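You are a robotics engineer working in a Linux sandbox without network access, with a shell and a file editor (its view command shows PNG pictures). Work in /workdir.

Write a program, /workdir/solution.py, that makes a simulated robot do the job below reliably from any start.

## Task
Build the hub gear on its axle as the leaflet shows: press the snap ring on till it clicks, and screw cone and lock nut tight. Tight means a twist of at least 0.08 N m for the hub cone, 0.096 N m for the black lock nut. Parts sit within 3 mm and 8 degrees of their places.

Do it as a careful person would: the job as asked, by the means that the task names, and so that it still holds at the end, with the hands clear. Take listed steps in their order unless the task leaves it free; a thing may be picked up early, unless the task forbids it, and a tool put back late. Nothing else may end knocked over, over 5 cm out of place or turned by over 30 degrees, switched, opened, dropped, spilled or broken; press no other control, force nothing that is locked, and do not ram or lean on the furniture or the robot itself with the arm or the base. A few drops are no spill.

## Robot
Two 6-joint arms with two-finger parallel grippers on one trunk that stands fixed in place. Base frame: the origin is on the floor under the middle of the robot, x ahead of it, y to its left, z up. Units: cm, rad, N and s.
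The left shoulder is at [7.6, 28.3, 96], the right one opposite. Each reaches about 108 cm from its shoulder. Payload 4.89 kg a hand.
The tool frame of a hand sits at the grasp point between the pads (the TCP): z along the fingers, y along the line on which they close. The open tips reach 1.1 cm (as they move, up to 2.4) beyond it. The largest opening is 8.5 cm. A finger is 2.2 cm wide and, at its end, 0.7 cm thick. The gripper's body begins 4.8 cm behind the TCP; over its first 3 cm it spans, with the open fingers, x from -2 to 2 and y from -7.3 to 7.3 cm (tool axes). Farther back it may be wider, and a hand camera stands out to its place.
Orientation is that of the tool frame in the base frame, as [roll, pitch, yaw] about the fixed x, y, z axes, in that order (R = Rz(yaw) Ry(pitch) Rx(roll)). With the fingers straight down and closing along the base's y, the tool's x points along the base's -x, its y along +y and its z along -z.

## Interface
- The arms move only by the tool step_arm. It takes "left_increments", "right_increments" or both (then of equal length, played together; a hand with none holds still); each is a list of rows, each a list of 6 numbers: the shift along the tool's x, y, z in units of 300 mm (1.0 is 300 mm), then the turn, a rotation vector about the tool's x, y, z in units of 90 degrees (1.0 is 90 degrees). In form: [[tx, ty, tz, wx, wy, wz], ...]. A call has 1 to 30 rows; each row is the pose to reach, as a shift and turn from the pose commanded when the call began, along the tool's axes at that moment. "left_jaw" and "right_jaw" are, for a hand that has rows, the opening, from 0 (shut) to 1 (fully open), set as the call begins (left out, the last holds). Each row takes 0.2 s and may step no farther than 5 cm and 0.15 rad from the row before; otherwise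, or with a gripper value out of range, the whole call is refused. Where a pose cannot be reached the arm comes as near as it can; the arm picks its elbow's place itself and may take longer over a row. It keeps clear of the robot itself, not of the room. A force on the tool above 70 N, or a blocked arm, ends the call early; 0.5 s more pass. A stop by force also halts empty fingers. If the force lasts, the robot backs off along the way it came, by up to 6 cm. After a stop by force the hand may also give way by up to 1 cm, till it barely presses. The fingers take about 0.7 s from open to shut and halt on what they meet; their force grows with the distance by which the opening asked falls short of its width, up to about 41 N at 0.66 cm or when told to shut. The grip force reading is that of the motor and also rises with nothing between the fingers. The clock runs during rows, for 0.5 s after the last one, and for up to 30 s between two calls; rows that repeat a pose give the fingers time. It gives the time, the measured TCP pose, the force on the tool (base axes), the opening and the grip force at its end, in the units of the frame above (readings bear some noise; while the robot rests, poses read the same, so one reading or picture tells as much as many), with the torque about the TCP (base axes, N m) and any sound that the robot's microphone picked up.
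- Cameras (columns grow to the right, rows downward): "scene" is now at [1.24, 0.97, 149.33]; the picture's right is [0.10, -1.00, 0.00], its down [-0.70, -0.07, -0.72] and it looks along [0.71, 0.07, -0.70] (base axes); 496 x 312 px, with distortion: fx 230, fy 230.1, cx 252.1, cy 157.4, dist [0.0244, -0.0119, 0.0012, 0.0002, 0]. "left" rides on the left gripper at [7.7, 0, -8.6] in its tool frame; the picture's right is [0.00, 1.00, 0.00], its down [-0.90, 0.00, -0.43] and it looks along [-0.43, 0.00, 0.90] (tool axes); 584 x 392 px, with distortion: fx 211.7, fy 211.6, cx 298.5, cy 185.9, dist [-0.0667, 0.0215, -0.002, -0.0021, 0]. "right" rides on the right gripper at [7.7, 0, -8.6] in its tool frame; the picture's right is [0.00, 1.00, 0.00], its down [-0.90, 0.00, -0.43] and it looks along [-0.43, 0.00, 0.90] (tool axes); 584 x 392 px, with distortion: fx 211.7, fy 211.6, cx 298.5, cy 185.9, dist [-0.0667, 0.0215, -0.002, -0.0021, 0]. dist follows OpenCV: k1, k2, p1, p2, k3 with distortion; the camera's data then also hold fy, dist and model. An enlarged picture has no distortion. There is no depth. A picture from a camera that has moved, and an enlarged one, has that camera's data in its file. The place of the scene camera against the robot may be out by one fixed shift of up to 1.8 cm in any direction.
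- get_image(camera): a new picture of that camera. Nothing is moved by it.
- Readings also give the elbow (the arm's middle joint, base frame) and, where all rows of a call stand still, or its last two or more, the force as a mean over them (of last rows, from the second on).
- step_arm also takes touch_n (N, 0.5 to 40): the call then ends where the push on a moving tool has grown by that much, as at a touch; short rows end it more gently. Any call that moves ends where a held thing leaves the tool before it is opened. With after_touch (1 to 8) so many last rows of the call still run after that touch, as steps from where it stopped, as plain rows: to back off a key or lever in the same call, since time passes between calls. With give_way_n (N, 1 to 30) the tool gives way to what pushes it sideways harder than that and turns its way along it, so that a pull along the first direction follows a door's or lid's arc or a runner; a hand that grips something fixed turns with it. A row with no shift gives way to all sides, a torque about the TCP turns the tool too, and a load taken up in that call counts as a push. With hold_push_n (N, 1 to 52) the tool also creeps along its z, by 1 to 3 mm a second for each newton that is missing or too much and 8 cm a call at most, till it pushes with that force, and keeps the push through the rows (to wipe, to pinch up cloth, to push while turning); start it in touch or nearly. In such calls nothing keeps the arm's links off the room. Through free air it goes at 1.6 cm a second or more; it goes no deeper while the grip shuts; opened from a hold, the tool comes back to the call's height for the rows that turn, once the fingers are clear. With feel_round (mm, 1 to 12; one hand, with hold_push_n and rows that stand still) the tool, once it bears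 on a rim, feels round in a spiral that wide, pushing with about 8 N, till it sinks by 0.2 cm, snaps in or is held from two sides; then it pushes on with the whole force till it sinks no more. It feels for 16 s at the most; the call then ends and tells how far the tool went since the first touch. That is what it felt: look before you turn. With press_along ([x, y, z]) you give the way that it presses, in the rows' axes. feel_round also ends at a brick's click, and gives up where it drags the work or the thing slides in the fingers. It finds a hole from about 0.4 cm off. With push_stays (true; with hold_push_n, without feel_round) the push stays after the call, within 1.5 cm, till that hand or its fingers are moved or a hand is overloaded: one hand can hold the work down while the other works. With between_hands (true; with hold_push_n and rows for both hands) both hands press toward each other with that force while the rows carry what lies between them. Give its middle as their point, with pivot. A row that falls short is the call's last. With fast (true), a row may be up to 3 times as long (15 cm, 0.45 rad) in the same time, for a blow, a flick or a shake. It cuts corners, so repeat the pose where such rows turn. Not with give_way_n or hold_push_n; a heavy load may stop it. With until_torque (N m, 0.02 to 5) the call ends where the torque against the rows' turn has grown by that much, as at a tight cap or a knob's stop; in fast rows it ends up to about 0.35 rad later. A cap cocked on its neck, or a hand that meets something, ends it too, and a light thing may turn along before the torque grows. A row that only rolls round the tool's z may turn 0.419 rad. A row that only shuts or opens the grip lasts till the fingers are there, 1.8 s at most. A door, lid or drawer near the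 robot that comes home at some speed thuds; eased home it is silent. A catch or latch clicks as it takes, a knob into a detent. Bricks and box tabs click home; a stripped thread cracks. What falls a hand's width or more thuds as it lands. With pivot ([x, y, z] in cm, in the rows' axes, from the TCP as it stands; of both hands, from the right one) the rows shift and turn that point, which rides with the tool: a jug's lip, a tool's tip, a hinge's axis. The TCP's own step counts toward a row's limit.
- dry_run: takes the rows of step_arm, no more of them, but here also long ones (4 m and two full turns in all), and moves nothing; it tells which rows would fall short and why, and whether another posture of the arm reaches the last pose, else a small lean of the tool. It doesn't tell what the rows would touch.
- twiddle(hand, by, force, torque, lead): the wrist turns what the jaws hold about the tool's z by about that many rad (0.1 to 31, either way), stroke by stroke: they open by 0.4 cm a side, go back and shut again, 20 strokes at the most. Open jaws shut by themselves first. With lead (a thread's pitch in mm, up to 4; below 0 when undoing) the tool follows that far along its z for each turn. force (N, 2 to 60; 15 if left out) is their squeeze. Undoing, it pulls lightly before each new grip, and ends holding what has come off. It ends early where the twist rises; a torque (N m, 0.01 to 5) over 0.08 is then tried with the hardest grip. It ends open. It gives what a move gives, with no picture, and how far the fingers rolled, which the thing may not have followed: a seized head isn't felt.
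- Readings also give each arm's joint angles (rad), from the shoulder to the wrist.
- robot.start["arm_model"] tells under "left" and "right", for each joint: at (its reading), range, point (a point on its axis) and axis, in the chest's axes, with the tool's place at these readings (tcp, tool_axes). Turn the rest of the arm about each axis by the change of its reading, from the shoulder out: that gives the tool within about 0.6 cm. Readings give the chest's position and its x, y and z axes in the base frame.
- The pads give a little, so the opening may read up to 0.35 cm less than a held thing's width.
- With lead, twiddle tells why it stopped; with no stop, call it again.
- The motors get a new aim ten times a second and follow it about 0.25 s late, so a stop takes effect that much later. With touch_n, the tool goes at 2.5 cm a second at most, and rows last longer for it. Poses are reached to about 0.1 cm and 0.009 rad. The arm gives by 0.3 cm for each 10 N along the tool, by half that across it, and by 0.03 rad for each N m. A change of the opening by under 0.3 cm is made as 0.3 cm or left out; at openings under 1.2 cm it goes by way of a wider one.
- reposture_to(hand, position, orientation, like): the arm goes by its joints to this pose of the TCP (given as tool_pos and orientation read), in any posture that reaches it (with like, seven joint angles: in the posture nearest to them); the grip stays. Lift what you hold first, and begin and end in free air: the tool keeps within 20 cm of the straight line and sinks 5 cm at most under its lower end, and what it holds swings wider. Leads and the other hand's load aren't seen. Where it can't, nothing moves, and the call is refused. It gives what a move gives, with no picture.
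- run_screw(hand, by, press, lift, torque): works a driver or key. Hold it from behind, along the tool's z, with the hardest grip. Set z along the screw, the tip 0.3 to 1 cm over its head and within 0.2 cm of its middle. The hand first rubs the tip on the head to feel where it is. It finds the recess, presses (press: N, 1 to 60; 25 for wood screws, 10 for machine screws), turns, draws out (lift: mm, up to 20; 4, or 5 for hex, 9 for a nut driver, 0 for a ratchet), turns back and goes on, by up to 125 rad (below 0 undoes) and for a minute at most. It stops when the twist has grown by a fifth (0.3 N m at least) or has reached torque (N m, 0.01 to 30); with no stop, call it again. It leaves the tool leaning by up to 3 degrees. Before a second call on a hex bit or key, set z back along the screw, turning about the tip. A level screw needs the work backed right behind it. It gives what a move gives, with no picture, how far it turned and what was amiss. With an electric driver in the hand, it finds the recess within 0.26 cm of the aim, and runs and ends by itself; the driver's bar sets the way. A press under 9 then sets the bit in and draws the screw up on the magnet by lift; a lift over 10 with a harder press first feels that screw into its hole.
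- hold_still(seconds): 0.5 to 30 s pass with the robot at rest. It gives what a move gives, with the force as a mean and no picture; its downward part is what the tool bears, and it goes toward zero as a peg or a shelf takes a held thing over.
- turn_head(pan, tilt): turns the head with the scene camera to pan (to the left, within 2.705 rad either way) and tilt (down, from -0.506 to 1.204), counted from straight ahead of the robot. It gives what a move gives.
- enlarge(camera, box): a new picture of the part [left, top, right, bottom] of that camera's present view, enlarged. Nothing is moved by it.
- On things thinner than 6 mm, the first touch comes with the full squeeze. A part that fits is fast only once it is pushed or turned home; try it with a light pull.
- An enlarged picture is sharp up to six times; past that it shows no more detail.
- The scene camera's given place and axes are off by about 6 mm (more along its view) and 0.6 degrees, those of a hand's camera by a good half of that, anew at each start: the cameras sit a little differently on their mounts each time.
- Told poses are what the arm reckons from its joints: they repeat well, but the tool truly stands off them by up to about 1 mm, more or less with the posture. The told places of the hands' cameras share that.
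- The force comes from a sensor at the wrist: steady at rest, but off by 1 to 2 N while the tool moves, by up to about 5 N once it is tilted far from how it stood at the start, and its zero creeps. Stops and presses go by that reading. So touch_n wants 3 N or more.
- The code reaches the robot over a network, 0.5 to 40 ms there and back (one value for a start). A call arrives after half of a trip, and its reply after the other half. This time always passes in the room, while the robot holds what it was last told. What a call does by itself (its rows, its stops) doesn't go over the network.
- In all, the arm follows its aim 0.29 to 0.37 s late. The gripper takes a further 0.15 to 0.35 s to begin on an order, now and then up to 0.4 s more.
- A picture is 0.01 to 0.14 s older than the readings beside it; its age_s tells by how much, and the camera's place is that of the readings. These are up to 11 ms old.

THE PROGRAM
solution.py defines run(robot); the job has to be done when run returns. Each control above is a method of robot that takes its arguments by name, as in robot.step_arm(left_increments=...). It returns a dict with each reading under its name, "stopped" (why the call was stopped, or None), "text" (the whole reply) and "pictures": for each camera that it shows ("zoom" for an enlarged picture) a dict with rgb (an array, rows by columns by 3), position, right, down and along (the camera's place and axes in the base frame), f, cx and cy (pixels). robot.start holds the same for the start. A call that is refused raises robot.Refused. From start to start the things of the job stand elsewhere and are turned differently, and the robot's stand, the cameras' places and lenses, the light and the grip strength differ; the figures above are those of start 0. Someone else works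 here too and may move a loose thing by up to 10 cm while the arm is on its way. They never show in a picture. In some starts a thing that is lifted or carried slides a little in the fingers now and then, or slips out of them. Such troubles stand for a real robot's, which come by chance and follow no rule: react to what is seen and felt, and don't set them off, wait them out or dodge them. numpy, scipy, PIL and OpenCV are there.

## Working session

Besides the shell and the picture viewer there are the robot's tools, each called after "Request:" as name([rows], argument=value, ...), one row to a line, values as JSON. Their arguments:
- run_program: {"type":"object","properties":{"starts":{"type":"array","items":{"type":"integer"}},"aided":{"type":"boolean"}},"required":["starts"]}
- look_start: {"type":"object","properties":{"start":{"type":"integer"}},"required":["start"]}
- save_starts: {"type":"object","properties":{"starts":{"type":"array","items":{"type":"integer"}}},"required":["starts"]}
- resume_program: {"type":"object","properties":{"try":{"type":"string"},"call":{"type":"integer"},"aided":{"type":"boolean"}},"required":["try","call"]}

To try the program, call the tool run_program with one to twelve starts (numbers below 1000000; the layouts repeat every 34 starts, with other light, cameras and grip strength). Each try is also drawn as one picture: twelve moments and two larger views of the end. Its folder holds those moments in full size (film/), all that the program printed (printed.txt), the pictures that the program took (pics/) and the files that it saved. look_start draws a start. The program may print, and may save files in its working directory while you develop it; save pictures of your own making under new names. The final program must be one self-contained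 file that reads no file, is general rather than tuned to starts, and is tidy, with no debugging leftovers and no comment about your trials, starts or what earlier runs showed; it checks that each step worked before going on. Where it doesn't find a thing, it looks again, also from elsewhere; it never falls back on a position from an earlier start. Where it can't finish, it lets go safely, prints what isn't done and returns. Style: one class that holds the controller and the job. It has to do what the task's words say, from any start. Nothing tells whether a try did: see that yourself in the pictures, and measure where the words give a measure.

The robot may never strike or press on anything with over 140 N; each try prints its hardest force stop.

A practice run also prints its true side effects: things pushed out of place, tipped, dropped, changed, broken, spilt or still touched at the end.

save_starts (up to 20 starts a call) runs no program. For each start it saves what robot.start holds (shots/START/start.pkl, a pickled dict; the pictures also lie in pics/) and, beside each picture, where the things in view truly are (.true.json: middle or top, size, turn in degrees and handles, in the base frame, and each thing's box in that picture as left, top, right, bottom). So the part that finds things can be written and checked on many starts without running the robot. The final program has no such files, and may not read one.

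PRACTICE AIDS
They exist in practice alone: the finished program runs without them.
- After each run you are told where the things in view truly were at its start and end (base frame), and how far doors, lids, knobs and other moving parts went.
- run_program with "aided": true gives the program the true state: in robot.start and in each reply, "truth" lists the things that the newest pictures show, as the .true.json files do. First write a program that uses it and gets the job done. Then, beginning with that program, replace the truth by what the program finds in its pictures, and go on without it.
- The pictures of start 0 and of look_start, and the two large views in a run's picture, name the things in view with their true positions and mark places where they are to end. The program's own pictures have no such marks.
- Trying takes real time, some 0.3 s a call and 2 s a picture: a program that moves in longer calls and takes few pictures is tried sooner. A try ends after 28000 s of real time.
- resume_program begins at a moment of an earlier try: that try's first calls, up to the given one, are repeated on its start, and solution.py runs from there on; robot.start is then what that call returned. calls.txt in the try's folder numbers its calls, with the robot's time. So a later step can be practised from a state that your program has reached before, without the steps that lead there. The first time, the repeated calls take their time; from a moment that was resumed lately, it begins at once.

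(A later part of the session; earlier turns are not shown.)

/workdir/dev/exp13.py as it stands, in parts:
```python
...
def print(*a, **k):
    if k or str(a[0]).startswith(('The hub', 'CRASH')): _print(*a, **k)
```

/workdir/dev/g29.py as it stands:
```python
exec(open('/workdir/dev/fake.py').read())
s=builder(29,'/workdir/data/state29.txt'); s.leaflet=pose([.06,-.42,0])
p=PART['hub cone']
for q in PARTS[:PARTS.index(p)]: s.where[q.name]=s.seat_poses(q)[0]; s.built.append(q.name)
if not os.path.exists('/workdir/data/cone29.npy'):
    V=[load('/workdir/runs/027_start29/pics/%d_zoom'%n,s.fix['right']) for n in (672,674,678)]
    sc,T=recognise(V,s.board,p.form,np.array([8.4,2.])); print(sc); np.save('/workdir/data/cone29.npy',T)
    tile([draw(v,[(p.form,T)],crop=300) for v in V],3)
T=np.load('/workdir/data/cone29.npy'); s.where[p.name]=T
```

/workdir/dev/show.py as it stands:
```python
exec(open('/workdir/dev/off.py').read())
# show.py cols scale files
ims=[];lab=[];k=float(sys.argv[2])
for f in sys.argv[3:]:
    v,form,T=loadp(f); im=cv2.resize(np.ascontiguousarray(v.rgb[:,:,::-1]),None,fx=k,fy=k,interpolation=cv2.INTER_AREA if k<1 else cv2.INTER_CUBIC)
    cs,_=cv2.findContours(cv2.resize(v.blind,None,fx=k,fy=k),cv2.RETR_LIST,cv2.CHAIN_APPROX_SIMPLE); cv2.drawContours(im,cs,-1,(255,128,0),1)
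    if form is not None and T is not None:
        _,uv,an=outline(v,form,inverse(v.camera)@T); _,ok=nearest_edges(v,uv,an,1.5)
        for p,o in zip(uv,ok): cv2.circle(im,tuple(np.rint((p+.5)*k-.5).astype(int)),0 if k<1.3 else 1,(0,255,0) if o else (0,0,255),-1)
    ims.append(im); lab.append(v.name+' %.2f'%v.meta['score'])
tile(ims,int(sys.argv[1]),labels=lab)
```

```bash
cd /workdir && cat src/c_kit.py
```

```text
# ---------------------------------------------------------------- the kit
# The board's frame has its origin on the board under the axle, x toward the leaflet.

BENCH_HEIGHT = 74.0
BOARD_THICKNESS = 1.2
BENCH_AREA = (-16.3, 24.0, -48.0, 34.0)
WALL = 27.5
BOARD_AREA = (-13.74, 7.68, -32.42, 31.62)
OTHER_BOARD_AREA = (-12.8, 6.3, -85.0, -36.36)
LEAFLET_AREA = (9.8, 26.0, -21.0, 21.0)
FOOT_AREA = (-4.0, 4.0, -4.0, 4.0)
FOOT_HEIGHT = 2.2
AXLE_TOP = 12.9
AXLE_RADIUS = 0.49
BORE = 0.53
PITCH = 0.1
TWIST = {"hub cone": 0.08, "lock nut": 0.096}
SEATED_MATCH = {"clutch spring": 0.3, "ball cage": 0.35, "snap ring": 0.58}
TRIES = 10
PINS = around(1.57, np.pi / 4 + np.arange(4) * np.pi / 2)


def rectangle(x0, x1, y0, y1):
    return np.array([[x0, y0], [x1, y0], [x1, y1], [x0, y1]])


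def on_leaflet(points):
    """Points given as (way up the leaning leaflet, y), in the board's frame."""
    up, y = np.transpose(points)
    return np.column_stack([8.92 + 0.5 * up, y, 0.866 * up - 0.68])


def gear_shape(bore):
    wheel = teeth(16, 0.7, 0.878, 0.3, 0.13)
    return shape([tube(bore, 0.78, 0, 1, smooth=False)],
                 [path(level(wheel, 1.0), spacing=0.08), path(level(wheel, 0.0), spacing=0.3), circle(bore, 1.0)], 16)


def clutch_shape():
    faces = [level([[0.86, y], [x, y], [x, -y], [0.86, -y]], z) for x, y, z in ((1.49, 0.24, 0.07), (1.5, 0.25, 0.45))]
    arms = [path(apply(pose(turn=UP * k * np.pi / 2), face), False, 0.06) for k in range(4) for face in faces]
    ends = [tube(0, 0.3, 0.04, 0.47, c, False) for r in (0.95, 1.25) for c in around(r, np.arange(4) * np.pi / 2)]
    return turned([(BORE, 0.85, 0, 0.9)], ends, arms + circles((0.6, 0), (0.81, 0)), 4)


def gear_ring_shape():
    """The teeth in its lower half leave no smooth inner edge below."""
    return shape([tube(2.42, 2.85, 0, 2.2)],
                 circles((2.81, 2.2), (2.85, 2.16), (2.84, 0.02), (2.49, 2.2), (2.42, 2.13)))


def spring_shape():
    turns = np.linspace(0, 5.5, 176)
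    line = level(around(0.65, 2 * np.pi * turns), np.interp(turns, [0.6, 4.9], [0.09, 1.31]))
    coils = np.hstack([line, unit(np.gradient(line, axis=0))])
    return shape([tube(0.55, 0.71, 0.25, 1.1), tube(0.7, 0.7, 0, 1.4, smooth=False)], [coils[:30], coils[-36:]], 1,
                 wire=0.065, side_on=shape([tube(0, 0.6, 0.1, 1.3, smooth=False)], [coils], 1, wire=0.062))


def sprocket_shape():
    top, bottom = (path(level(teeth(16, 2.905, 3.61, 0.36, 0.05), z), spacing=0.2) for z in (0.29, 0.01))
    return turned([(1.74, 2.2, 0.3, 0.9)], [tube(1.74, 3.45, 0, 0.3, smooth=False)],
                  [top, bottom[np.hypot(*bottom[:, :2].T) < 3.4], circle(1.76, 0.01)], 16)


def snap_ring_shape():
    ends = [path(level(np.outer([1.74, 2.24], end), 0.4), False, 0.04) for end in around(1, np.radians([-98, -82]))]
    return shape([tube(1.73, 2.24, 0, 0.4)],
                 ends + [circle(r, z, gap=0.16) for r, z in ((2.24, 0.4), (1.73, 0.4), (2.24, 0.0))], 1)


def cage_shape():
    balls = around(2.09, np.pi / 2 + np.arange(18) * np.pi / 9)
    return shape([tube(1.8, 2.37, 0.15, 0.35, smooth=False)],
                 circles((2.37, 0.31), (1.81, 0.29)) + [circle(0.25, 0.36, c)[::3] for c in balls], 18)


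AXLE = shape([tube(0, AXLE_RADIUS, 4.1, AXLE_TOP - 2.9), tube(0, AXLE_RADIUS, AXLE_TOP - 2.9, AXLE_TOP - 0.2),
              tube(0, 0.44, AXLE_TOP - 0.3, AXLE_TOP, smooth=False)],
             3 * circles((0.395, AXLE_TOP)) + circles((0.48, AXLE_TOP - 0.2)))
STAND = shape([*AXLE.tubes, tube(0, 1.5, FOOT_HEIGHT, 4.2, smooth=False)],
              [AXLE.edges, path(level(rectangle(*FOOT_AREA), FOOT_HEIGHT), spacing=0.3)])
LEAFLET = shape([tube(0, 0, 0, 0)], [path(on_leaflet([[3, -21], [29.7, -21], [29.7, 21], [3, 21]]), False, 0.8)])
LEAFLET_FOOT = shape([tube(0, 0, 0, 0)], [path(on_leaflet([[7, -y], [up, -y], [up, y], [7, y]]), False, 0.4)
                                          for up, y in ((0, 21), (0.7, 20))])


def part(name, form, home, peg, width, low, seat, guide="axle", catch=0.0, flats=0, spot=(0, 0), reversible=False):
    """A part waits at home on its peg (radius, height). It is gripped at this width, with the fingertips
    at height low, and across flats if it has that many. It goes to height seat over spot, lined up by
    its guide; from catch above the seat on, it has to pass other parts."""
    shoulder = max(z1 for _, outer, _, z1, x, y, _ in form.tubes if outer + np.hypot(x, y) > width / 2 - 0.1)
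    return Record(name=name, form=form, home=pose(home), peg=peg, width=width, low=low, shoulder=shoulder, flats=flats,
                  seat=pose([*spot, seat]), guide=guide, catch=catch, reversible=reversible)


PARTS = [
    part("planet carrier",
         turned([(BORE, 2.0, 0, 0.75), (BORE, 2.85, 0.75, 1.05)], [tube(0, 0.25, 1.05, 2.72, c) for c in PINS],
                [circle(r, z, c) for c in PINS for r, z in ((0.17, 2.75), (0.25, 2.67), (0.25, 1.05))], 4),
         (3.5, 10.8, 0), (0.47, 1.0), 5.7, 0.45, 4.2),
    part("sun gear", gear_shape(BORE), (4.2, 17.1, 0.4), (0.65, 1.1), 1.52, 0.35, 5.27, reversible=True),
    *[part(f"planet gear {k + 1}", gear_shape(0.28), (-10.21, 8.12 + 5 * k, 0.4), (0.5, 1.1), 1.52, 0.5, 5.27,
           "planet carrier", 1.68, spot=PINS[k], reversible=True) for k in range(4)],
    part("carrier plate",
         turned([(BORE, 2.225, 0, 0.3), (BORE, 0.85, 0.3, 0.9)],
                edges=2 * [circle(0.3, z, c) for c in PINS for z in (0, 0.3)], fold=4),
         (-3.815, 10.1, 0.8), (1.3, 1.45), 4.4, -0.25, 6.28, "planet carrier", 0.67),
    part("gear ring", gear_ring_shape(), (2.82, 26.11, 0), (2.3, 1.0), 5.7, 0.9, 5.27, "carrier plate", 1.0),
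    part("clutch", clutch_shape(), (-3.21, 17.41, 0.6), (0.7, 1.25), 3.0, -0.05, 7.19, flats=4),
    part("clutch spring", spring_shape(), (-4.9, 23.35, 0.2), (0.65, 1.2), 1.42, 0.5, 8.1, reversible=True),
    part("spring collar", turned([(BORE, 0.8, 0, 0.4)]), (-7.5, 28.42, 0.8), (0.7, 1.1), 1.56, -0.1, 9.5,
         reversible=True),
    part("ball ring", turned([(1.7, 2.36, 0, 0.4), (1.7, 2.9, 0.4, 0.82), (2.4, 2.9, 0.82, 1.35)]),
         (3.17, -10.41, 0), (1.65, 0.9), 5.8, 0.55, 7.12, "gear ring", 0.38),
    part("ball cage", cage_shape(), (3.45, -19.21, 0.8), (2.05, 1.2), 4.7, -0.1, 7.98, "ball ring", 0.4,
         reversible=True),
    part("driver",
         shape([tube(0.9, 1.7, 0, 0.4), tube(0.9, 2.5, 0.4, 0.7), tube(0.9, 1.7, 0.7, 1.87),
                tube(1.14, 1.69, 1.87, 2.25, smooth=False)],
               circles((2.5, 0.67), (2.5, 0.42), (1.7, 2.15), (1.6, 2.25), (1.16, 2.25), (0.9, 1.87), (1.7, 0.72),
                       (1.69, 0.02), (0.92, 0.04))),
         (3.16, -27.57, 0), (0.85, 0.9), 3.4, 1.05, 8.1, catch=1.8),
    part("hub sprocket", sprocket_shape(), (-7.03, -11.59, 0.5), (2.2, 1.15), 4.4, 0.42, 8.82, "driver", 1.53),
    part("snap ring", snap_ring_shape(), (-5.23, -20.89, 0.8), (2.0, 1.15), 4.48, -0.1, 9.85, "driver", 0.5,
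         reversible=True),
    part("hub cone",
         shape([tube(0.52, 0.75, 0.1, 0.5, smooth=False), tube(0.52, 0.9, 0.25, 0.6, smooth=False),
                tube(0.52, 1.25, 0.5, 0.69, smooth=False), tube(0.52, 0.8, 0.6, 1.4, smooth=False),
                tube(0.65, 0.75, 0, 0.2, smooth=False)],
               [hexagon(1.59, 0.69, 1.38),
                *circles((1.21, 0.66), (1.25, 0.56), (1.04, 0.5), (0.75, 0), (0.526, 0.14), *2 * [(0.545, 1.36)])], 6),
         (-4.33, -28.6, 0.2), (0.7, 1.2), 1.6, 0.8, 9.95, flats=6),
    part("lock washer", turned([(BORE, 1.0, 0, 0.2)]), (-11.45, -22.89, 0.9), (0.75, 1.1), 1.98, -0.32, 11.35,
         reversible=True),
    part("lock nut",
         shape([tube(0.47, 0.8, 0, 0.8, smooth=False)], [hexagon(1.6, 0.02, 0.78), circle(0.54, 0.79)], 6),
         (-10.45, -28.58, 0.5), (0.7, 1.2), 1.6, 0.15, 11.55, flats=6, reversible=True),
]
PART = {p.name: p for p in PARTS}

LOOSE = ("planet carrier", "gear ring", "ball ring", "driver", "hub cone", "clutch spring")
LANDMARKS = [p for p in PARTS if p.name not in LOOSE]

PEGGED = joined([(p.form, p.home) for p in LANDMARKS])
BOARD = shape([tube(0, AXLE_RADIUS, 0, 1, smooth=False)],
              [path(level(rectangle(*BOARD_AREA), 0), spacing=1.8),
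               path(level(rectangle(*FOOT_AREA), FOOT_HEIGHT), spacing=1),
               path([[-4, -4, 0], [-4, 4, 0]], False, 0.8), path(on_leaflet([[29.7, -15], [29.7, 15]]), False, 2),
               *[circle(p.form.radius, p.home[2, 3] + 0.3, p.home[:2, 3])[::6]
                 for p in LANDMARKS if p.form.radius > 2]])
```

```bash
cd /workdir && cat src/e_hand.py
```

```text
# ---------------------------------------------------------------- the hand and its surroundings

PAD = 1.1
OPEN = 8.5
SMALL_LEANS = np.radians([0, 2, 4, 7, 10, 14, 19, 25])
CORNERS = np.array([[x, y, z] for x in (-1, 1) for y in (-1, 1) for z in (-1, 1)], float)


def other(hand):
    return HANDS[1 - HANDS.index(hand)]


def tip_reach(opening):
    """How far the fingertips stand beyond the TCP."""
    return np.sqrt(5.75 ** 2 - (opening / 2 - 0.57) ** 2) - 3.32


def facing(heading, lean=0.0):
    """The hand pointing down, its fingers leaning toward heading; at heading 0 the camera is on the -x side."""
    return pose(turn=[0, 0, heading]) @ pose(turn=[0, np.pi - lean, 0])


def block(x0, x1, y0, y1, z0, z1):
    return pose([(x0 + x1) / 2, (y0 + y1) / 2, (z0 + z1) / 2]), np.abs([x1 - x0, y1 - y0, z1 - z0]) / 2


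def finger_blocks(opening):
    """The fingers and their links as boxes (pose, half sizes) in the tool frame."""
    y, tip = opening / 2, tip_reach(opening)
    blocks = []
    for s in (-1, 1):
        root, end = np.array([0, s * 1.32, -7.76]), np.array([0, s * (y + 0.75), tip - 4.45])
        link = pose((root + end) / 2, [np.arctan2(root[1] - end[1], end[2] - root[2]), 0, 0])
        blocks += [block(-PAD, PAD, s * y, s * (y + 0.75), tip - 3.75, tip),
                   block(-0.8, 0.8, s * (y + 0.7), s * (y + 1.4), tip - 3.75, tip - 1.2),
                   block(-1.4, 1.4, s * (y + 0.2), s * (y + 2.2), tip - 5.2, tip - 3.7),
                   block(-1.4, 1.4, s * (y + 1.5), s * (y + 3.2), tip - 8.0, tip - 4.4),
                   block(-1.4, 1.4, s * 2.5, s * max(y + 3.3, 5.2), -10.0, tip - 7.5),
                   (link, np.array([1.95, 0.6, 3.4]))]
    return blocks + [block(-2.0, 2.0, -3.8, 3.8, -8.5, -6.2), block(-2.0, 2.0, -1.5, 1.5, -6.2, -4.8)]


HAND_BLOCKS = [block(-3.8, 3.8, -4.0, 4.0, -30.0, -8.3), block(-5.9, -3.0, -2.6, 2.6, -12.5, -7.7),
               block(6.1, 9.9, -2.6, 2.6, -12.0, -7.6), block(3.5, 6.5, -1.5, 1.5, -13.0, -9.7)]


def packed(blocks):
    """Boxes as arrays for quick distance checks."""
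    return Record(into=np.array([inverse(T) for T, _ in blocks]), half=np.array([half for _, half in blocks]),
                  corners=np.vstack([apply(T, CORNERS * half) for T, half in blocks]))


def gap_to(boxes, points):
    """The smallest distance between boxes and points; below 0 where they overlap."""
    if not len(points):
        return np.inf
    beyond = np.abs(boxes.into[:, :3, :3] @ points.T + boxes.into[:, :3, 3:]) - boxes.half[..., None]
    return beyond.max(1).min()


def within(points, area, margin=0.0):
    x, y = points[..., 0], points[..., 1]
    return (x > area[0] - margin) & (x < area[1] + margin) & (y > area[2] - margin) & (y < area[3] + margin)


def ground(points, margin=0.0):
    """The height of bench, board or the stand's foot under points, in the board's frame."""
    raised = within(points, BOARD_AREA, margin) | within(points, OTHER_BOARD_AREA, margin)
    return np.where(raised, FOOT_HEIGHT * within(points, FOOT_AREA, margin), -BOARD_THICKNESS)


def grid(x0, x1, y0, y1, step):
    x, y = np.meshgrid(np.linspace(x0, x1, int((x1 - x0) / step) + 2), np.linspace(y0, y1, int((y1 - y0) / step) + 2))
    return np.column_stack([x.ravel(), y.ravel()])


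def easel_points(y0, y1):
    """Points on a leaning leaflet and the two sides of its prop."""
    x, z = grid(9, 26, -1, 25, 1.5).T
    sides = [np.column_stack([x, np.full(len(x), y), z])[x > 9.3 + 0.58 * z] for y in (y0, y1)]
    face = np.vstack([grid(0, 4, y0, y1, 0.4), grid(5, 31, y0, y1, 1.2)])
    return np.vstack([on_leaflet(face) - np.outer(np.interp(face[:, 0], [4, 12], [0.1, 0.6]), [1, 0, 0]), *sides])


PEG_POINTS = hull_points([tube(0, p.peg[0], 0, p.peg[1], p.home[:2, 3]) for p in PARTS])
EDGE_POINTS = np.vstack([path(level(rectangle(*area), 0), spacing=0.35)[:, :3]
                         for area in (BOARD_AREA, OTHER_BOARD_AREA)])
FOOT_POINTS = np.vstack([level(grid(*FOOT_AREA, 0.7), z) for z in np.linspace(0, FOOT_HEIGHT, 3)])
CLAMP_POINTS = hull_points([tube(0, 1.5, 2.2, 3.5), tube(0, 1.1, 3.5, 4.2), tube(0, 0.8, 2.2, 3.5, (2, 0))])
LEAFLET_POINTS = easel_points(-21.3, 21.3)
OTHER_LEAFLET_POINTS = easel_points(-66.0, -37.3)
WALL_POINTS = np.roll(level(grid(-60, 55, 0, 50, 2.5), WALL), 1, axis=1)
OTHER_KIT_POINTS = np.vstack([level(grid(-12, 6, -60, -39.5, 1.5), z) for z in (0, 2.5)])


def cover(mask, view, points):
    """Marks in a mask what a convex thing with these points covers of a view."""
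    uv = np.clip(project(view, points), -2e4, 2e4)
    cv2.fillConvexPoly(mask, cv2.convexHull(uv.astype(np.int32)), 1)


def blind_fingers(view, tool, opening):
    """Marks where the hand's own fingers cover a picture."""
    view.blind[:] = 0
    view.hand = tool, opening
    for T, half in finger_blocks(opening):
        cover(view.blind, view, apply(tool @ T, CORNERS * (half + 0.04)))


# ---------------------------------------------------------------- finding loose parts

CELL = 0.15
CELLS = np.dstack(np.meshgrid(np.arange(BENCH_AREA[0] - 3, BENCH_AREA[1], CELL),
                              np.arange(BENCH_AREA[2], BENCH_AREA[3] + 3, CELL), indexing="ij"))


def unlike_wood(views, board, known):
    """A map over CELLS: 1 where the tint is not that of board or bench, 0 where it is, nan where nothing shows.

    known lists the points of things that are left out."""
    floor = ground(CELLS)
    points = apply(board, np.dstack([CELLS, floor + 0.5]))
    total, weight = np.zeros(floor.shape), np.zeros(floor.shape)
    for view in views:
        mask = view.blind.copy()
        for thing in known:
            cover(mask, view, thing)
        u, v = np.moveaxis(project(view, points).astype(np.float32), 2, 0)
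        seen = cv2.remap(1 - cv2.dilate(mask, np.ones((9, 9), np.uint8)), u, v, cv2.INTER_NEAREST) > 0
        seen &= within(CELLS, BENCH_AREA, -0.3)
        logs = np.log(cv2.GaussianBlur(view.rgb.astype(np.float32), (0, 0), 2) + 4)
        tint = cv2.remap(logs - logs.mean(2, keepdims=True), u, v, cv2.INTER_LINEAR)
        kinds = [seen & (floor == height) for height in np.unique(floor)]
        woods = [np.median(tint[kind], axis=0) for kind in kinds if kind.sum() > 300]
        if woods:
            odd = np.min([np.linalg.norm(tint[seen] - wood, axis=1) for wood in woods], axis=0)
            steep = unit(view.camera[:3, 3] - points[seen])[:, 2] ** 8
            total[seen] += steep * np.clip(odd / 0.08 - 0.6, 0, 1)
            weight[seen] += steep
    return total / np.where(weight > 0, weight, np.nan)


def spots_in(chart, radius, count):
    """Where on such a map a thing of this radius may lie, the likeliest first."""
    def mean_within(inner, outer):
        n = int(outer / CELL)
        distance = CELL * np.hypot(*np.mgrid[-n:n + 1, -n:n + 1])
        kernel = ((distance >= inner) & (distance <= outer)).astype(float)
        shown = cv2.filter2D(np.isfinite(chart).astype(float), -1, kernel)
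        return cv2.filter2D(np.nan_to_num(chart), -1, kernel) / np.maximum(shown, 0.7 * kernel.sum())

    score, spots = mean_within(0.4 * radius, radius + 0.1) - 0.6 * mean_within(radius + 0.4, radius + 1.2), []
    while len(spots) < count and score.max() > 0.12:
        spots.append(CELLS[np.unravel_index(score.argmax(), score.shape)])
        score[np.linalg.norm(CELLS - spots[-1], axis=2) < 1.6 * radius + 0.4] = 0
    return spots


def set_down(form, T):
    """A pose in the board's frame, raised or lowered till the part rests on board or bench."""
    points = apply(T, form.hull)
    return shifted(T, UP * (ground(points, -0.15) - points[:, 2]).max())


def spins(form, count):
    """So many turns about the bore, evenly spread over those in which a shape looks different."""
    return [pose(turn=UP * 2 * np.pi * k / count / form.fold) for k in range(count)] if form.fold else [np.eye(4)]


def flipped(form, T):
    return T @ pose(UP * form.height, [0, np.pi, 0])


def attitudes(form):
    """Ways in which a part may be turned, coarsely."""
    for tilt, count in ((0, 1), (18, 8), (38, 12), (62, 12), (90, 16), (120, 12), (142, 8), (162, 8), (180, 1)):
        for x, y in around(np.radians(tilt), np.arange(count) * 2 * np.pi / count):
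            for spin in spins(form, {1: 4, 4: 5, 6: 3}.get(form.fold, 2)):
                yield pose(turn=[x, y, 0]) @ pose([0, 0, -form.height / 2]) @ spin


def at_depth(views, form, T, cell, rises):
    """Moves a pose along the first view's ray, by that one of the rises which suits the other views best."""
    ray = views[0].camera[:3, 3] - apply(T, UP * form.height / 2)
    shifts, total = np.outer(rises, ray / ray[2]), -1e-3 * np.abs(rises)
    for view in views[1:]:
        points, _, angles = outline(view, form, inverse(view.camera) @ T)
        maps = edge_maps(view, cell)
        uv = np.rint(project(view, apply(T, points) + shifts[:, None]) / cell).astype(int)
        u, v = np.moveaxis(np.clip(uv, 0, np.array(maps.shape[:0:-1]) - 1), 2, 0)
        total += all_round(angles, np.maximum(maps[np.rint(angles * 12 / np.pi).astype(int) % 12, v, u], 0))
    return shifted(T, shifts[total.argmax()])


def recognise(views, board, form, spot, span=1.3):
    """Tries a shape in all attitudes at a spot on the board, also on top of other things; gives (match, pose)."""
    def worth(found):
        shown = sum(len(outline(view, form, inverse(view.camera) @ found[1])[0]) for view in views)
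        return (found[0] - 0.02 * lean_of(found[1])) * shown ** 0.35

    def refine(T, rises):
        T = at_depth(views, form, settle(views[:1], form, T, slack, reaches=(3 * cell, 2 * cell, cell))[1], cell, rises)
        return settle(views, form, T, slack, reaches=(4 * cell, 3 * cell, *WIDE))

    point = apply(board, [*spot, ground(spot) + 0.6])
    rim = point + level(around(form.radius, np.arange(12) * np.pi / 6), 0)
    shares = [(in_sight(view, project(view, rim)).mean() * unit(view.camera[:3, 3] - point)[2], view) for view in views]
    views = [view for share, view in ranked(shares)[:4] if share > 0.4]
    if not views:
        return 0.0, pose(point)
    eye = views[0].camera[:3, 3]
    scale = views[0].f / apply(inverse(views[0].camera), point)[2]
    cell, hits, slack = int(np.clip(scale / 12, 2, 6)), [], [1, 1, 0.4, 0.3, 0.3, 0.3]
    for turn in attitudes(form):
        for score, T in slide(views[0], form, board @ set_down(form, shifted(turn, [*spot, 0])), span * scale, cell):
            ray = eye - apply(T, UP * form.height / 2)
            rise = (board @ set_down(form, inverse(board) @ T) - T)[2, 3]
            hits.append((score - 0.02 * lean_of(T), shifted(T, ray * rise / ray[2])))
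    if not hits:
        return 0.0, pose(point)
    starts = [hit for low, high, count in ((0, 4, 5), (0.1, 0.8, 3), (0, 0.1, 2), (2.7, 4, 1))
              for hit in ranked(hit for hit in hits if low <= lean_of(hit[1]) < high)[:count]]
    fits = [refine(T, np.arange(-1.2, 3.0, 0.1)) for _, T in starts]
    T = max(fits, key=worth)[1]
    fits += [refine(side @ spin, np.arange(-0.8, 0.8, 0.1))
             for side in (T, flipped(form, T)) for spin in spins(form, 6 if form.fold > 1 or form.wire else 30)]
    if form.wire and best(fits)[0] < 0.44:
        middle = apply(inverse(board) @ T, UP * form.height / 2)
        for (x, y), spin in product(around(np.pi / 2, np.arange(12) * np.pi / 12), spins(form, 5)):
            T = pose([*middle[:2], ground(middle) + form.radius], [x, y, 0]) @ pose(-UP * form.height / 2) @ spin
            fits.append(settle(views, form, board @ T, slack, reaches=WIDE))
        for _ in range(2):
            T = max(fits, key=worth)[1]
            fits += [settle(views, form, shifted(T, [x, y, 0]) @ spin, slack, reaches=(12, *WIDE))
                     for (x, y), spin in product(around(0.17, np.arange(5) * 0.4 * np.pi), spins(form, 7))]
    score, T = max(fits, key=worth)
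    level_poses = [upright(T) if T[2, 2] > 0 else flipped(form, upright(flipped(form, T))), hits[0][1]]
    standing = best(settle(views, form, start, [1, 1, 0.1, 0, 0, 0.3], reaches=(4 * cell, *WIDE))
                    for T in level_poses for start in (T, board @ set_down(form, inverse(board) @ T)))
    return standing if form.wire and abs(T[2, 2]) > 0.9 else max((standing, (score - 0.04, T)), key=worth)


# ---------------------------------------------------------------- grips

def fitting_grips(part):
    """Ways to hold a part across its y so that it can go on the axle: (cost, width, the tool in the part's frame)."""
    fingers = packed(finger_blocks(part.width + 0.2))
    heights = [z for z in part.low + np.array([0, 0.12, 0.25, 0.5]) if z <= max(part.low, part.shoulder - 0.36)]
    for lean in np.radians([0, 5, -5, 10, -10, 16, -16, 23, -23, 30, -30, 37, -37, 45, -45, -55]):
        corner = np.sign(lean) * PAD
        usual = corner * min(abs(lean) / 0.7, 0.7)
        offsets = ((0, usual), (0.3, usual - 0.35), (0.5, usual + 0.35), (3, -0.3 * corner))
        for (extra, offset), z in product(offsets, heights + [0.02] * (part.low < 0)):
            grip = pose(UP * z) @ facing(0, lean) @ pose([-offset, 0, -tip_reach(part.width)])
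            if abs(offset) < 0.85 and gap_to(fingers, apply(inverse(grip), part.form.hull)) > 0.02:
                yield extra + 3 * abs(lean) + 12 * max(lean - 0.15, 0) + 3 * (z - part.low), part.width, grip


def grips_across(part, width, frame):
    """Ways to hold a part from any side at a width that lies along the y of a frame."""
    fingers = packed(finger_blocks(width + 0.2))
    for lean, offset, depth in product(np.radians(np.arange(-180, 180, 15)), (0, 0.75, -0.75), (0.45, 0.2)):
        grip = frame @ facing(0, lean) @ pose([-offset, 0, depth - tip_reach(width)])
        if gap_to(fingers, apply(inverse(grip), part.form.hull)) > 0.02:
            yield 5 * abs(lean + 0.2) + abs(offset) - 3 * depth, width, grip


def rough_grips(part):
    """Ways to hold a part only to set it down elsewhere: from outside, by two pins, by its wall or by its faces."""
    form, grips = part.form, []
    inner, outer, z0, z1 = max(form.tubes, key=lambda ring: (ring[1], ring[3]))[:4]
    holds = [(0, part.width, pose(UP * (max(part.low, 0) + part.shoulder) / 2), part.flats),
             (1.5, 2 * outer, pose(UP * (z0 + z1) / 2), 0)]
    if part.name == "planet carrier":
        holds.append((3, 2 * np.hypot(*PINS[0]) + 0.5, pose(UP * (form.height - 0.8), UP * np.pi / 4), 4))
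    if part.name == "clutch":
        holds.append((3, 2 * outer, pose(UP * (z1 - 0.18)), 0))
    if inner > 1.6:
        inside = np.sqrt(inner ** 2 - PAD ** 2)
        holds.append((8, outer - inside, pose([0, (outer + inside) / 2, (z0 + z1) / 2]), 0))
    if form.wire:
        holds.append((8, form.height, pose(UP * form.height / 2, [np.pi / 2, 0, 0]), 0))
    for extra, width, frame, count in holds:
        grips += all_turns([(cost + extra, *way) for cost, *way in grips_across(part, width, frame)], count)
    return grips


def all_turns(grips, count):
    """These grips in so many turns about the bore; all round for a count of 0."""
    turns = [pose(turn=UP * angle) for angle in np.linspace(0, 2 * np.pi, count or 24, endpoint=False)]
    return [(cost, width, turn @ grip) for cost, width, grip in grips for turn in turns]


@cache
def pushing_poses():
    """The shut hand leaning and turned in many ways, with the lowest part of its fingertips at the origin."""
    tips, poses = level(rectangle(-PAD, PAD, -0.75, 0.75), tip_reach(0)), []
    for lean, count in ((0, 1), (10, 8), (20, 16), (32, 24), (45, 24), (60, 16)):
        for (x, y), heading in product(around(np.radians(lean), np.arange(count) * 2 * np.pi / count), range(16)):
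            T = pose(turn=[x, y, 0]) @ facing(heading * np.pi / 8)
            corners = apply(T, tips)
            middle = np.average(corners, axis=0, weights=np.exp(-1.5 * corners[:, 2]))
            poses.append(shifted(T, [*-middle[:2], -corners[:, 2].min()]))
    return poses
```

```bash
cd /workdir && cat src/f_motion.py
```

```text
# ---------------------------------------------------------------- the robot and the job

class HubBuilder:
    """Controls both arms and builds the hub. A step that did not work raises RuntimeError."""

    def __init__(self, robot):
        self.robot = robot
        self.reading = dict(robot.start)
        self.arm = {hand: self.arm_sizes(robot.start["arm_model"][hand]) for hand in HANDS}
        self.fix = {camera: np.eye(4) for camera in (*HANDS, "scene")}
        self.offset = {camera: np.zeros(3) for camera in (*HANDS, "scene")}
        self.mount = {hand: inverse(self.tool(hand)) @ told_camera(robot.start["pictures"][hand]) for hand in HANDS}
        self.aim = {hand: self.tool(hand) for hand in HANDS}
        self.aim_weight = dict.fromkeys(HANDS, 1)
        self.board = self.stand = self.leaflet = None
        self.where = {}
        self.built = []
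        self.missed = []
        self.blocked = []
        self.way = []
        self.held = dict.fromkeys(HANDS)
        self.parked = set()
        self.sounds = ""

    # ------------------------------------------------------------ arms

    def arm_sizes(self, model):
        points, axis = np.array(model["point"]), np.array(model["axis"][1])
        upper, lower = (np.linalg.norm(np.cross(points[b] - points[a], axis)) for a, b in ((1, 3), (3, 4)))
        wrist = abs((points[6] - points[5]) @ model["axis"][5])
        tool_z = np.array(model["tool_axes"])[2]
        length = (np.array(model["tcp"]) - points[5]) @ tool_z
        return Record(base=points[0] + self.reading["chest position"], span=upper + lower, wrist=wrist,
                      side=(points[5] - points[0]) @ axis, tool=length, roll=model["range"][6][1])

    def posture(self, hand, T):
        """The reach that an arm has to spare at a pose, the roll of its last joint and its two wrist points."""
        arm, z = self.arm[hand], T[:3, 2]
        outer = T[:3, 3] - arm.tool * z - arm.base
        heading = np.arctan2(outer[1], outer[0]) - np.arcsin(arm.side / max(np.hypot(*outer[:2]), 20))
        s, c = np.sin(heading), np.cos(heading)
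        link = unit([-z[2] * c, -z[2] * s, z[0] * c + z[1] * s])
        inner = outer - arm.wrist * link
        return Record(spare=arm.span - np.hypot(inner[0] * c + inner[1] * s, inner[2]),
                      roll=np.arctan2(link @ T[:3, 1], -link @ T[:3, 0]), outward=np.array([c, s, 0]),
                      wrists=arm.base + np.array([outer, inner]))

    def spare(self, hand, *poses):
        """The least reach to spare at these poses; below 0 if one cannot be taken."""
        postures = [self.posture(hand, T) for T in poses]
        return min(p.spare if abs(p.roll) < self.arm[hand].roll - 0.12 else -1.0 for p in postures)

    def tool(self, hand):
        return pose(self.reading[f"{hand}_tool_pos"] + self.offset[hand],
                    Rotation.from_euler("xyz", self.reading[f"{hand}_orientation"]).as_rotvec())

    def opening(self, hand):
        return float(np.clip(self.reading[f"{hand}_gripper_width"], 0, OPEN))

    def force(self, hand):
        return np.array(self.reading[f"{hand}_contact_force"], float)

    def order(self, control, **arguments):
        try:
            reply = getattr(self.robot, control)(**arguments)
        except self.robot.Refused as refusal:
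            raise RuntimeError(f"the robot refused a move: {refusal}") from refusal
        self.reading.update(reply)
        self.sounds += reply.get("heard", "")
        return reply

    def follow(self, hand, poses, jaw=None, **options):
        """Leads a hand through poses, one a row; gives the last reply."""
        self.parked.discard(hand)
        if jaw is not None:
            options[f"{hand}_jaw"] = float(np.clip(jaw / OPEN, 0, 1))
        for first in range(0, len(poses), 30):
            rows = [self.aim[hand], *poses[first:first + 30]]
            steps = [inverse(rows[0]) @ T for T in rows[1:]]
            options[f"{hand}_increments"] = [np.r_[T[:3, 3] / 30, turn_of(T) / (np.pi / 2)].tolist() for T in steps]
            reply = self.order("step_arm", **options)
            self.track_aim(hand, rows, reply["stopped"], {"hold_push_n", "give_way_n"} & set(options))
            if reply["stopped"]:
                break
        return reply

    def track_aim(self, hand, rows, stopped, yielded):
        """Keeps track of the commanded pose, from which the next rows count. Each move ends a little off it."""
        tool, aim = self.tool(hand), rows[-1]
        if stopped:
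            self.aim[other(hand)], self.aim_weight[other(hand)] = self.tool(other(hand)), 0
        if stopped and "row's line" in stopped and not yielded:
            between = [blend(a, b, share) for a, b in zip(rows, rows[1:]) for share in np.linspace(0, 1, 20)]
            aim = min(between, key=lambda T: apart(T, tool))
        elif stopped or yielded or apart(aim, tool) > 0.3 + 0.04 * np.linalg.norm(self.force(hand)):
            aim, self.aim_weight[hand] = tool, 1
        elif apart(rows[0], aim) > 0.5 and np.linalg.norm(self.force(hand)) < 2.5:
            self.aim_weight[hand] = min(self.aim_weight[hand] + 1, 15, 1 + 100 / apart(rows[0], aim))
            aim = blend(aim, tool, 1 / self.aim_weight[hand])
        self.aim[hand] = aim

    def line(self, hand, start, goal, step=3.0):
        """Poses from start to goal that end gently, keep within reach and roll the way the last joint can."""
        rolls = [self.posture(hand, T).roll for T in (start, goal)]
        swing = np.cross(start[:3, 2], goal[:3, 2])
        swing = unit(swing) * np.arctan2(np.linalg.norm(swing), start[:3, 2] @ goal[:3, 2])
        shift = goal[:3, 3] - start[:3, 3]
        turning = np.linalg.norm(swing) + abs(rolls[1] - rolls[0]) + np.linalg.norm(shift[:2]) / 60
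        count = int(1.25 * max(np.linalg.norm(shift) / step, turning / 0.13)) + 2
        speeds = np.minimum(1, np.minimum(np.arange(1, count + 1) / 2, np.arange(count, 0, -1) / 3))
        poses = []
        for share in np.cumsum(speeds)[:-1] / speeds.sum():
            T = placed(pose(turn=swing * share) @ start, start[:3, 3] + shift * share)
            here = self.posture(hand, T)
            T = shifted(T, here.outward * min(here.spare - 0.3, 0))
            poses.append(T @ pose(turn=[0, 0, rolls[0] + (rolls[1] - rolls[0]) * share - here.roll]))
        return poses + [goal]

    def move(self, hand, goal, step=3.0, **options):
        reply = self.follow(hand, self.line(hand, self.aim[hand], goal, step), **options)
        if "held thing" in (reply["stopped"] or "") and not self.held[hand]:
            self.follow(hand, self.line(hand, self.aim[hand], goal, step), **options)

    def set_jaw(self, hand, opening):
        self.follow(hand, [self.aim[hand]], jaw=opening)

    def things(self, without=None):
        """The points of each thing whose place is known."""
        return [apply(self.stand, CLAMP_POINTS), apply(self.stand, AXLE.hull),
                apply(self.board @ self.leaflet, LEAFLET_POINTS), apply(self.board, OTHER_LEAFLET_POINTS),
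                apply(self.board, OTHER_KIT_POINTS),
                *(apply(T, PART[name].form.hull) for name, T in self.where.items() if name != without)]

    def obstacles(self, without=None, near=None):
        """Points on all that a hand must keep clear of, everywhere or while it works near a pose."""
        points = np.vstack([*(apply(self.board, fixed) for fixed in (PEG_POINTS, EDGE_POINTS, WALL_POINTS)),
                            apply(self.stand, FOOT_POINTS), *self.things(without), *self.blocked])
        return points if near is None else points[np.hypot(*(points - near[:3, 3])[:, :2].T) < 30]

    def hand_boxes(self, *openings, load=None):
        blocks = [b for opening in openings for b in finger_blocks(opening)] + HAND_BLOCKS
        if load:
            radius, height = load.part.form.radius, load.part.form.height
            blocks.append((load.pose @ pose([0, 0, height / 2]), np.array([radius, radius, height / 2])))
        return packed(blocks)

    def height_of(self, T, boxes):
        """How far the hand at a pose is above board and bench."""
        corners = apply(inverse(self.board) @ T, boxes.corners)
        return (corners[:, 2] - ground(corners, 0.05)).min()

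    def clearance(self, T, boxes, points):
        """How far the hand at a pose is from the points and from board and bench."""
        near = apply(inverse(T), points)
        near = near[((near > boxes.corners.min(0) - 3) & (near < boxes.corners.max(0) + 3)).all(1)]
        return min(gap_to(boxes, near), self.height_of(T, boxes))

    def is_free(self, hand, poses, boxes, points, margin):
        for T in poses:
            wrists = self.posture(hand, T).wrists
            low = apply(inverse(self.board), wrists[wrists[:, 2] < BENCH_HEIGHT + 7.5])
            if (self.clearance(T, boxes, points) < margin or (low[:, 0] > BENCH_AREA[0] - 7).any()
                    or np.linalg.norm(points[:, None] - wrists, axis=2).min() < 7.0):
                return False
        return True

    def travel(self, hand, goal, jaw=None):
        """Brings a hand to a pose through free air, by the lowest way that is clear."""
        self.park(other(hand))
        poses = self.route(hand, goal, jaw or self.opening(hand))
        reply = self.follow(hand, poses, jaw=jaw)
        if "held thing" in (reply["stopped"] or ""):
            raise RuntimeError("it slipped out of the fingers")
        if "blocked" in (reply["stopped"] or ""):
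            self.blocked.append(self.posture(hand, self.tool(hand)).wrists)
            self.follow(hand, poses[np.argmin([apart(T, self.tool(hand)) for T in poses])::-1])
        if reply["stopped"] or np.linalg.norm(self.tool(hand)[:3, 3] - goal[:3, 3]) > 1.0:
            raise RuntimeError(f"the {hand} hand did not get where it was sent")

    def route(self, hand, goal, opening):
        """Rows to a goal that keep their distance from all things, also while the fingers move."""
        start, points, load = self.aim[hand], self.obstacles(), self.held[hand]
        early = self.hand_boxes(*np.linspace(self.opening(hand), opening, 4), load=load)
        late = self.hand_boxes(opening, load=load)
        ends = [(T, self.clearance(T, boxes, points) - 0.1) for T, boxes in ((start, early), (goal, late))]
        routes = [[]]
        levels = (0, None), (6, None), (10, None), (10, -3), (14, -3), (18, None), (19, -3), (23, -8)
        for back, (height, line) in product((0, 5), levels):
            out, into = (T @ pose([0, 0, -back]) for T in (start, goal))
            a, b = (self.drawn_back(hand, T, max(height + self.board[2, 3], out[2, 3], into[2, 3]), line)
                    for T in (out, into))
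            turning = [self.drawn_back(hand, placed(T, at[:3, 3]), at[2, 3]) for T, at in ((a, b), (b, a))]
            routes += [[out, *route, into] if back else route
                       for route in ([b], [a], [a, b], *([a, T, b] for T in turning))]
        routes = [route for route in routes if not route or self.spare(hand, *route) > 0]
        for margin, growth, wait in ((1.5, 0.3, 0), (0.6, 0.1, 9), (0.25, 0, 9)):
            for route in routes:
                stops, poses = [start, *route, goal], [start] * wait
                poses += [T for a, b in zip(stops, stops[1:]) if apart(a, b) > 0.01 for T in self.line(hand, a, b)]
                if all(self.is_free(hand, [T], early if k < 9 else late, points,
                                    min(margin, *(gap + growth * np.linalg.norm((T - E)[:3, 3]) for E, gap in ends)))
                       for k, T in enumerate(poses)):
                    return poses + [goal]
        raise RuntimeError(f"there is no free way for the {hand} hand")

    def drawn_back(self, hand, T, height, line=None):
        """A pose raised to a height, brought before a line on the board and into the arm's reach."""
        T = shifted(T, UP * (height - T[2, 3]))
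        if line is not None:
            T = shifted(T, self.board[:3, 0] * min(line - apply(inverse(self.board), T[:3, 3])[0], 0))
        here = self.posture(hand, T)
        return shifted(T, here.outward * min(here.spare - 1.0, 0))

    def park(self, hand):
        """Takes a hand up and out to its own side."""
        if hand in self.parked:
            return
        start, side = self.aim[hand], np.sign(self.arm[hand].base[1])
        goal = placed(facing(0), self.arm[hand].base + [46, 6 * side, 10])
        stops = [start, self.drawn_back(hand, start, max(start[2, 3], goal[2, 3] - 9)), goal]
        self.follow(hand, [T for a, b in zip(stops, stops[1:]) for T in self.line(hand, a, b, 4.0)])
        self.parked.add(hand)
```

```bash
cd /workdir && for d in runs/029_start*; do f=$(ls $d/state_*.txt | head -1); python3 -c "
import sys
d=eval(open('$f').read()); import numpy as np
print('$d', np.array(d['leaflet'])[:3,3].round(2), np.array(d['board'])[:2,3].round(1))"; done; grep -n "def find_leaflet" -A22 src/g_sight.py; cat dev/groove.py
```

```text
runs/029_start0 [-0.   -0.37  0.  ] [85.7  2.2]
runs/029_start11 [0.5  0.47 0.  ] [76.6 -7.4]
runs/029_start14 [0.68 3.74 0.  ] [92.6 13.4]
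runs/029_start18 [ 0.04 -0.37  0.  ] [77.7 -1.4]
runs/029_start22 [ 0.75 -4.48  0.  ] [75.9 23.7]
runs/029_start29 [ 0.01 -0.39  0.  ] [83.2 -5.5]
runs/029_start3 [ 0.02 -0.38  0.  ] [86.7  9.2]
runs/029_start6 [ 0.   -0.38  0.  ] [90.6 16.1]
78:    def find_leaflet(self, views):
79-        """Corrects the leaflet's pose by its lower edges and the frame that is printed along them."""
80-        rough = self.board @ self.leaflet
81-        edges = apply(rough, LEAFLET_FOOT.edges[:, :3])
82-        views = [view for view in views if in_sight(view, project(view, edges)).mean() > 0.15]
83-        score, T = best(settle(views, LEAFLET_FOOT, rough @ pose([x, y, 0]), [1, 1, 0, 0, 0, 0.03], reaches=(16, *WIDE))
84-                        for x, y in grid(0, 0.8, -0.9, 0.5, 0.5))
85-        self.log("leaflet", score, len(views), (inverse(self.board) @ T)[:2, 3], yaw_of(inverse(self.board) @ T))
86-        if score > 0.3:
87-            self.leaflet = inverse(self.board) @ T
88-
89-    def view_from(self, hand, point, toward, distance, heading=None, lean=None):
90-        """Moves an empty hand so that its camera sees a point from about that direction and distance."""
91-        points, boxes, now = self.obstacles(), self.hand_boxes(OPEN, 3.0), self.tool(hand)
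92-        roll = self.posture(hand, now).roll
93-        inward = unit((self.arm[hand].base - point) * [1, 1, 0])
94-        choices = []
95-        for turn in np.radians(np.arange(-180, 180, 20)):
96-            for tilt in (-0.4, -0.2, 0, 0.2, 0.4, 0.6):
97-                T = facing(turn, -tilt)
98-                camera = self.camera_pose(hand, T)
99-                for farther, aslant in ((0, 0), (4, 0), (0, 0.25), (9, 0), (4, 0.25), (4, 0.5), (9, 0.5), (14, 0.3)):
100-                    direction = unit(unit(toward) + aslant * inward)
src=open('/workdir/dev/mc.py').read()
exec(src[:src.index('for seed in range')])
body=src[src.index("    s.log=lambda *a: a[0] in ('ASIDE',)"):src.index("    for p in PARTS:\n        snap")]
import textwrap; body=textwrap.dedent(body)
def rest(form,rng,y,dx):
    def drop(T):
        H=apply(T,form.hull); floor=np.maximum(np.where(H[:,0]<7.68,0,-1.2),(H[:,0]-9.31-dx)/.577)
        return shifted(T,UP*(floor-H[:,2]).max())
    mid=UP*form.height/2
    T=drop(pose([8.5,y,0],Rotation.random(random_state=int(rng.integers(1e9))).as_rotvec())@pose(-mid))
    for _ in range(int(rng.choice([150,1500]))):
        U=drop(nudge(T,np.r_[rng.normal(0,.05),0,0,rng.normal(0,.04,3)],form.height/2))
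        if apply(U,mid)[2]<apply(T,mid)[2]-1e-3: T=U
    return T
for seed in range(int(sys.argv[1]),int(sys.argv[2])):
    rng=np.random.default_rng(abs(seed)); k=int(rng.choice(KS+list(range(20,30)))); OUT.clear()
    s=builder(k,f'data/state{k}.txt'); s.parked=set(); t0=time.time(); S=Record(tw=0,rows=0,calls=0,w=1,slip=set(),part=PARTS[0])
    dx=rng.choice([0,0,.6]); s.stand=s.board; s.leaflet=pose([dx,-.4,0]); s.built=[]
    s.where={p.name:s.board@p.home for p in PARTS}
    p=PARTS[int(rng.integers(len(PARTS)))]
    for q in PARTS[:PARTS.index(p)]: s.where[q.name]=s.seat_poses(q)[0]; s.built.append(q.name)
    T=s.where[p.name]=s.board@rest(p.form,rng,np.clip(rng.normal(0,7),-19,19),dx)
    if seed==-1:
        exec(open('/workdir/dev/g29.py').read().split('\n',1)[1]); k=29
    exec(body)
    if os.environ.get('DBG'):
        rt=s.route; TRIES=2
        def route(h,g,o):
            try: return rt(h,g,o)
            except RuntimeError:
                P=s.obstacles(); bx=s.hand_boxes(o,load=s.held[h]); ib=inverse(s.board)
                _print("NOWAY",[f.name for f in traceback.extract_stack()[-5:-1]],bool(s.held[h]),o)
                for T in (s.aim[h],g): _print("   ",apply(ib,T[:3,3]).round(1),(ib@T)[:3,2].round(2),(ib@T)[:3,0].round(2),"spare %.1f"%s.spare(h,T),np.round([s.clearance(shifted(T,UP*z),bx,P) for z in range(14)],1))
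                raise
        s.route=route
    ok='ok'; snap(p.name)
    try: s.persist(s.mount_part,p)
    except RuntimeError as e: ok='FAIL'
    o=' | '.join(OUT).replace(p.name,'').replace(': the  could not be taken to the axle as it lay | ','').replace('the  lies out of reach','OOR')
    import re; o=re.sub(r' (cost|drop|spare) [-\d.]+','',o)
    _print(seed,k,ok,p.name,s.spot_of(p,T).round(1),'%.0f'%np.degrees(lean_of(T)),T[:2,3].round(0),'%.0fs'%(time.time()-t0),'::',o[:int(os.environ.get('W',150))],flush=True)
```

```bash
cd /workdir && python3 dev/show.py 3 0.8 runs/029_start11/06[4-6]_find_lock_nut.pkl $(ls runs/029_start22/*find_planet_gear_1.pkl | head -3) $(ls runs/029_start11/*find_clutch.pkl | head -3)
```

```text
(no output)
```

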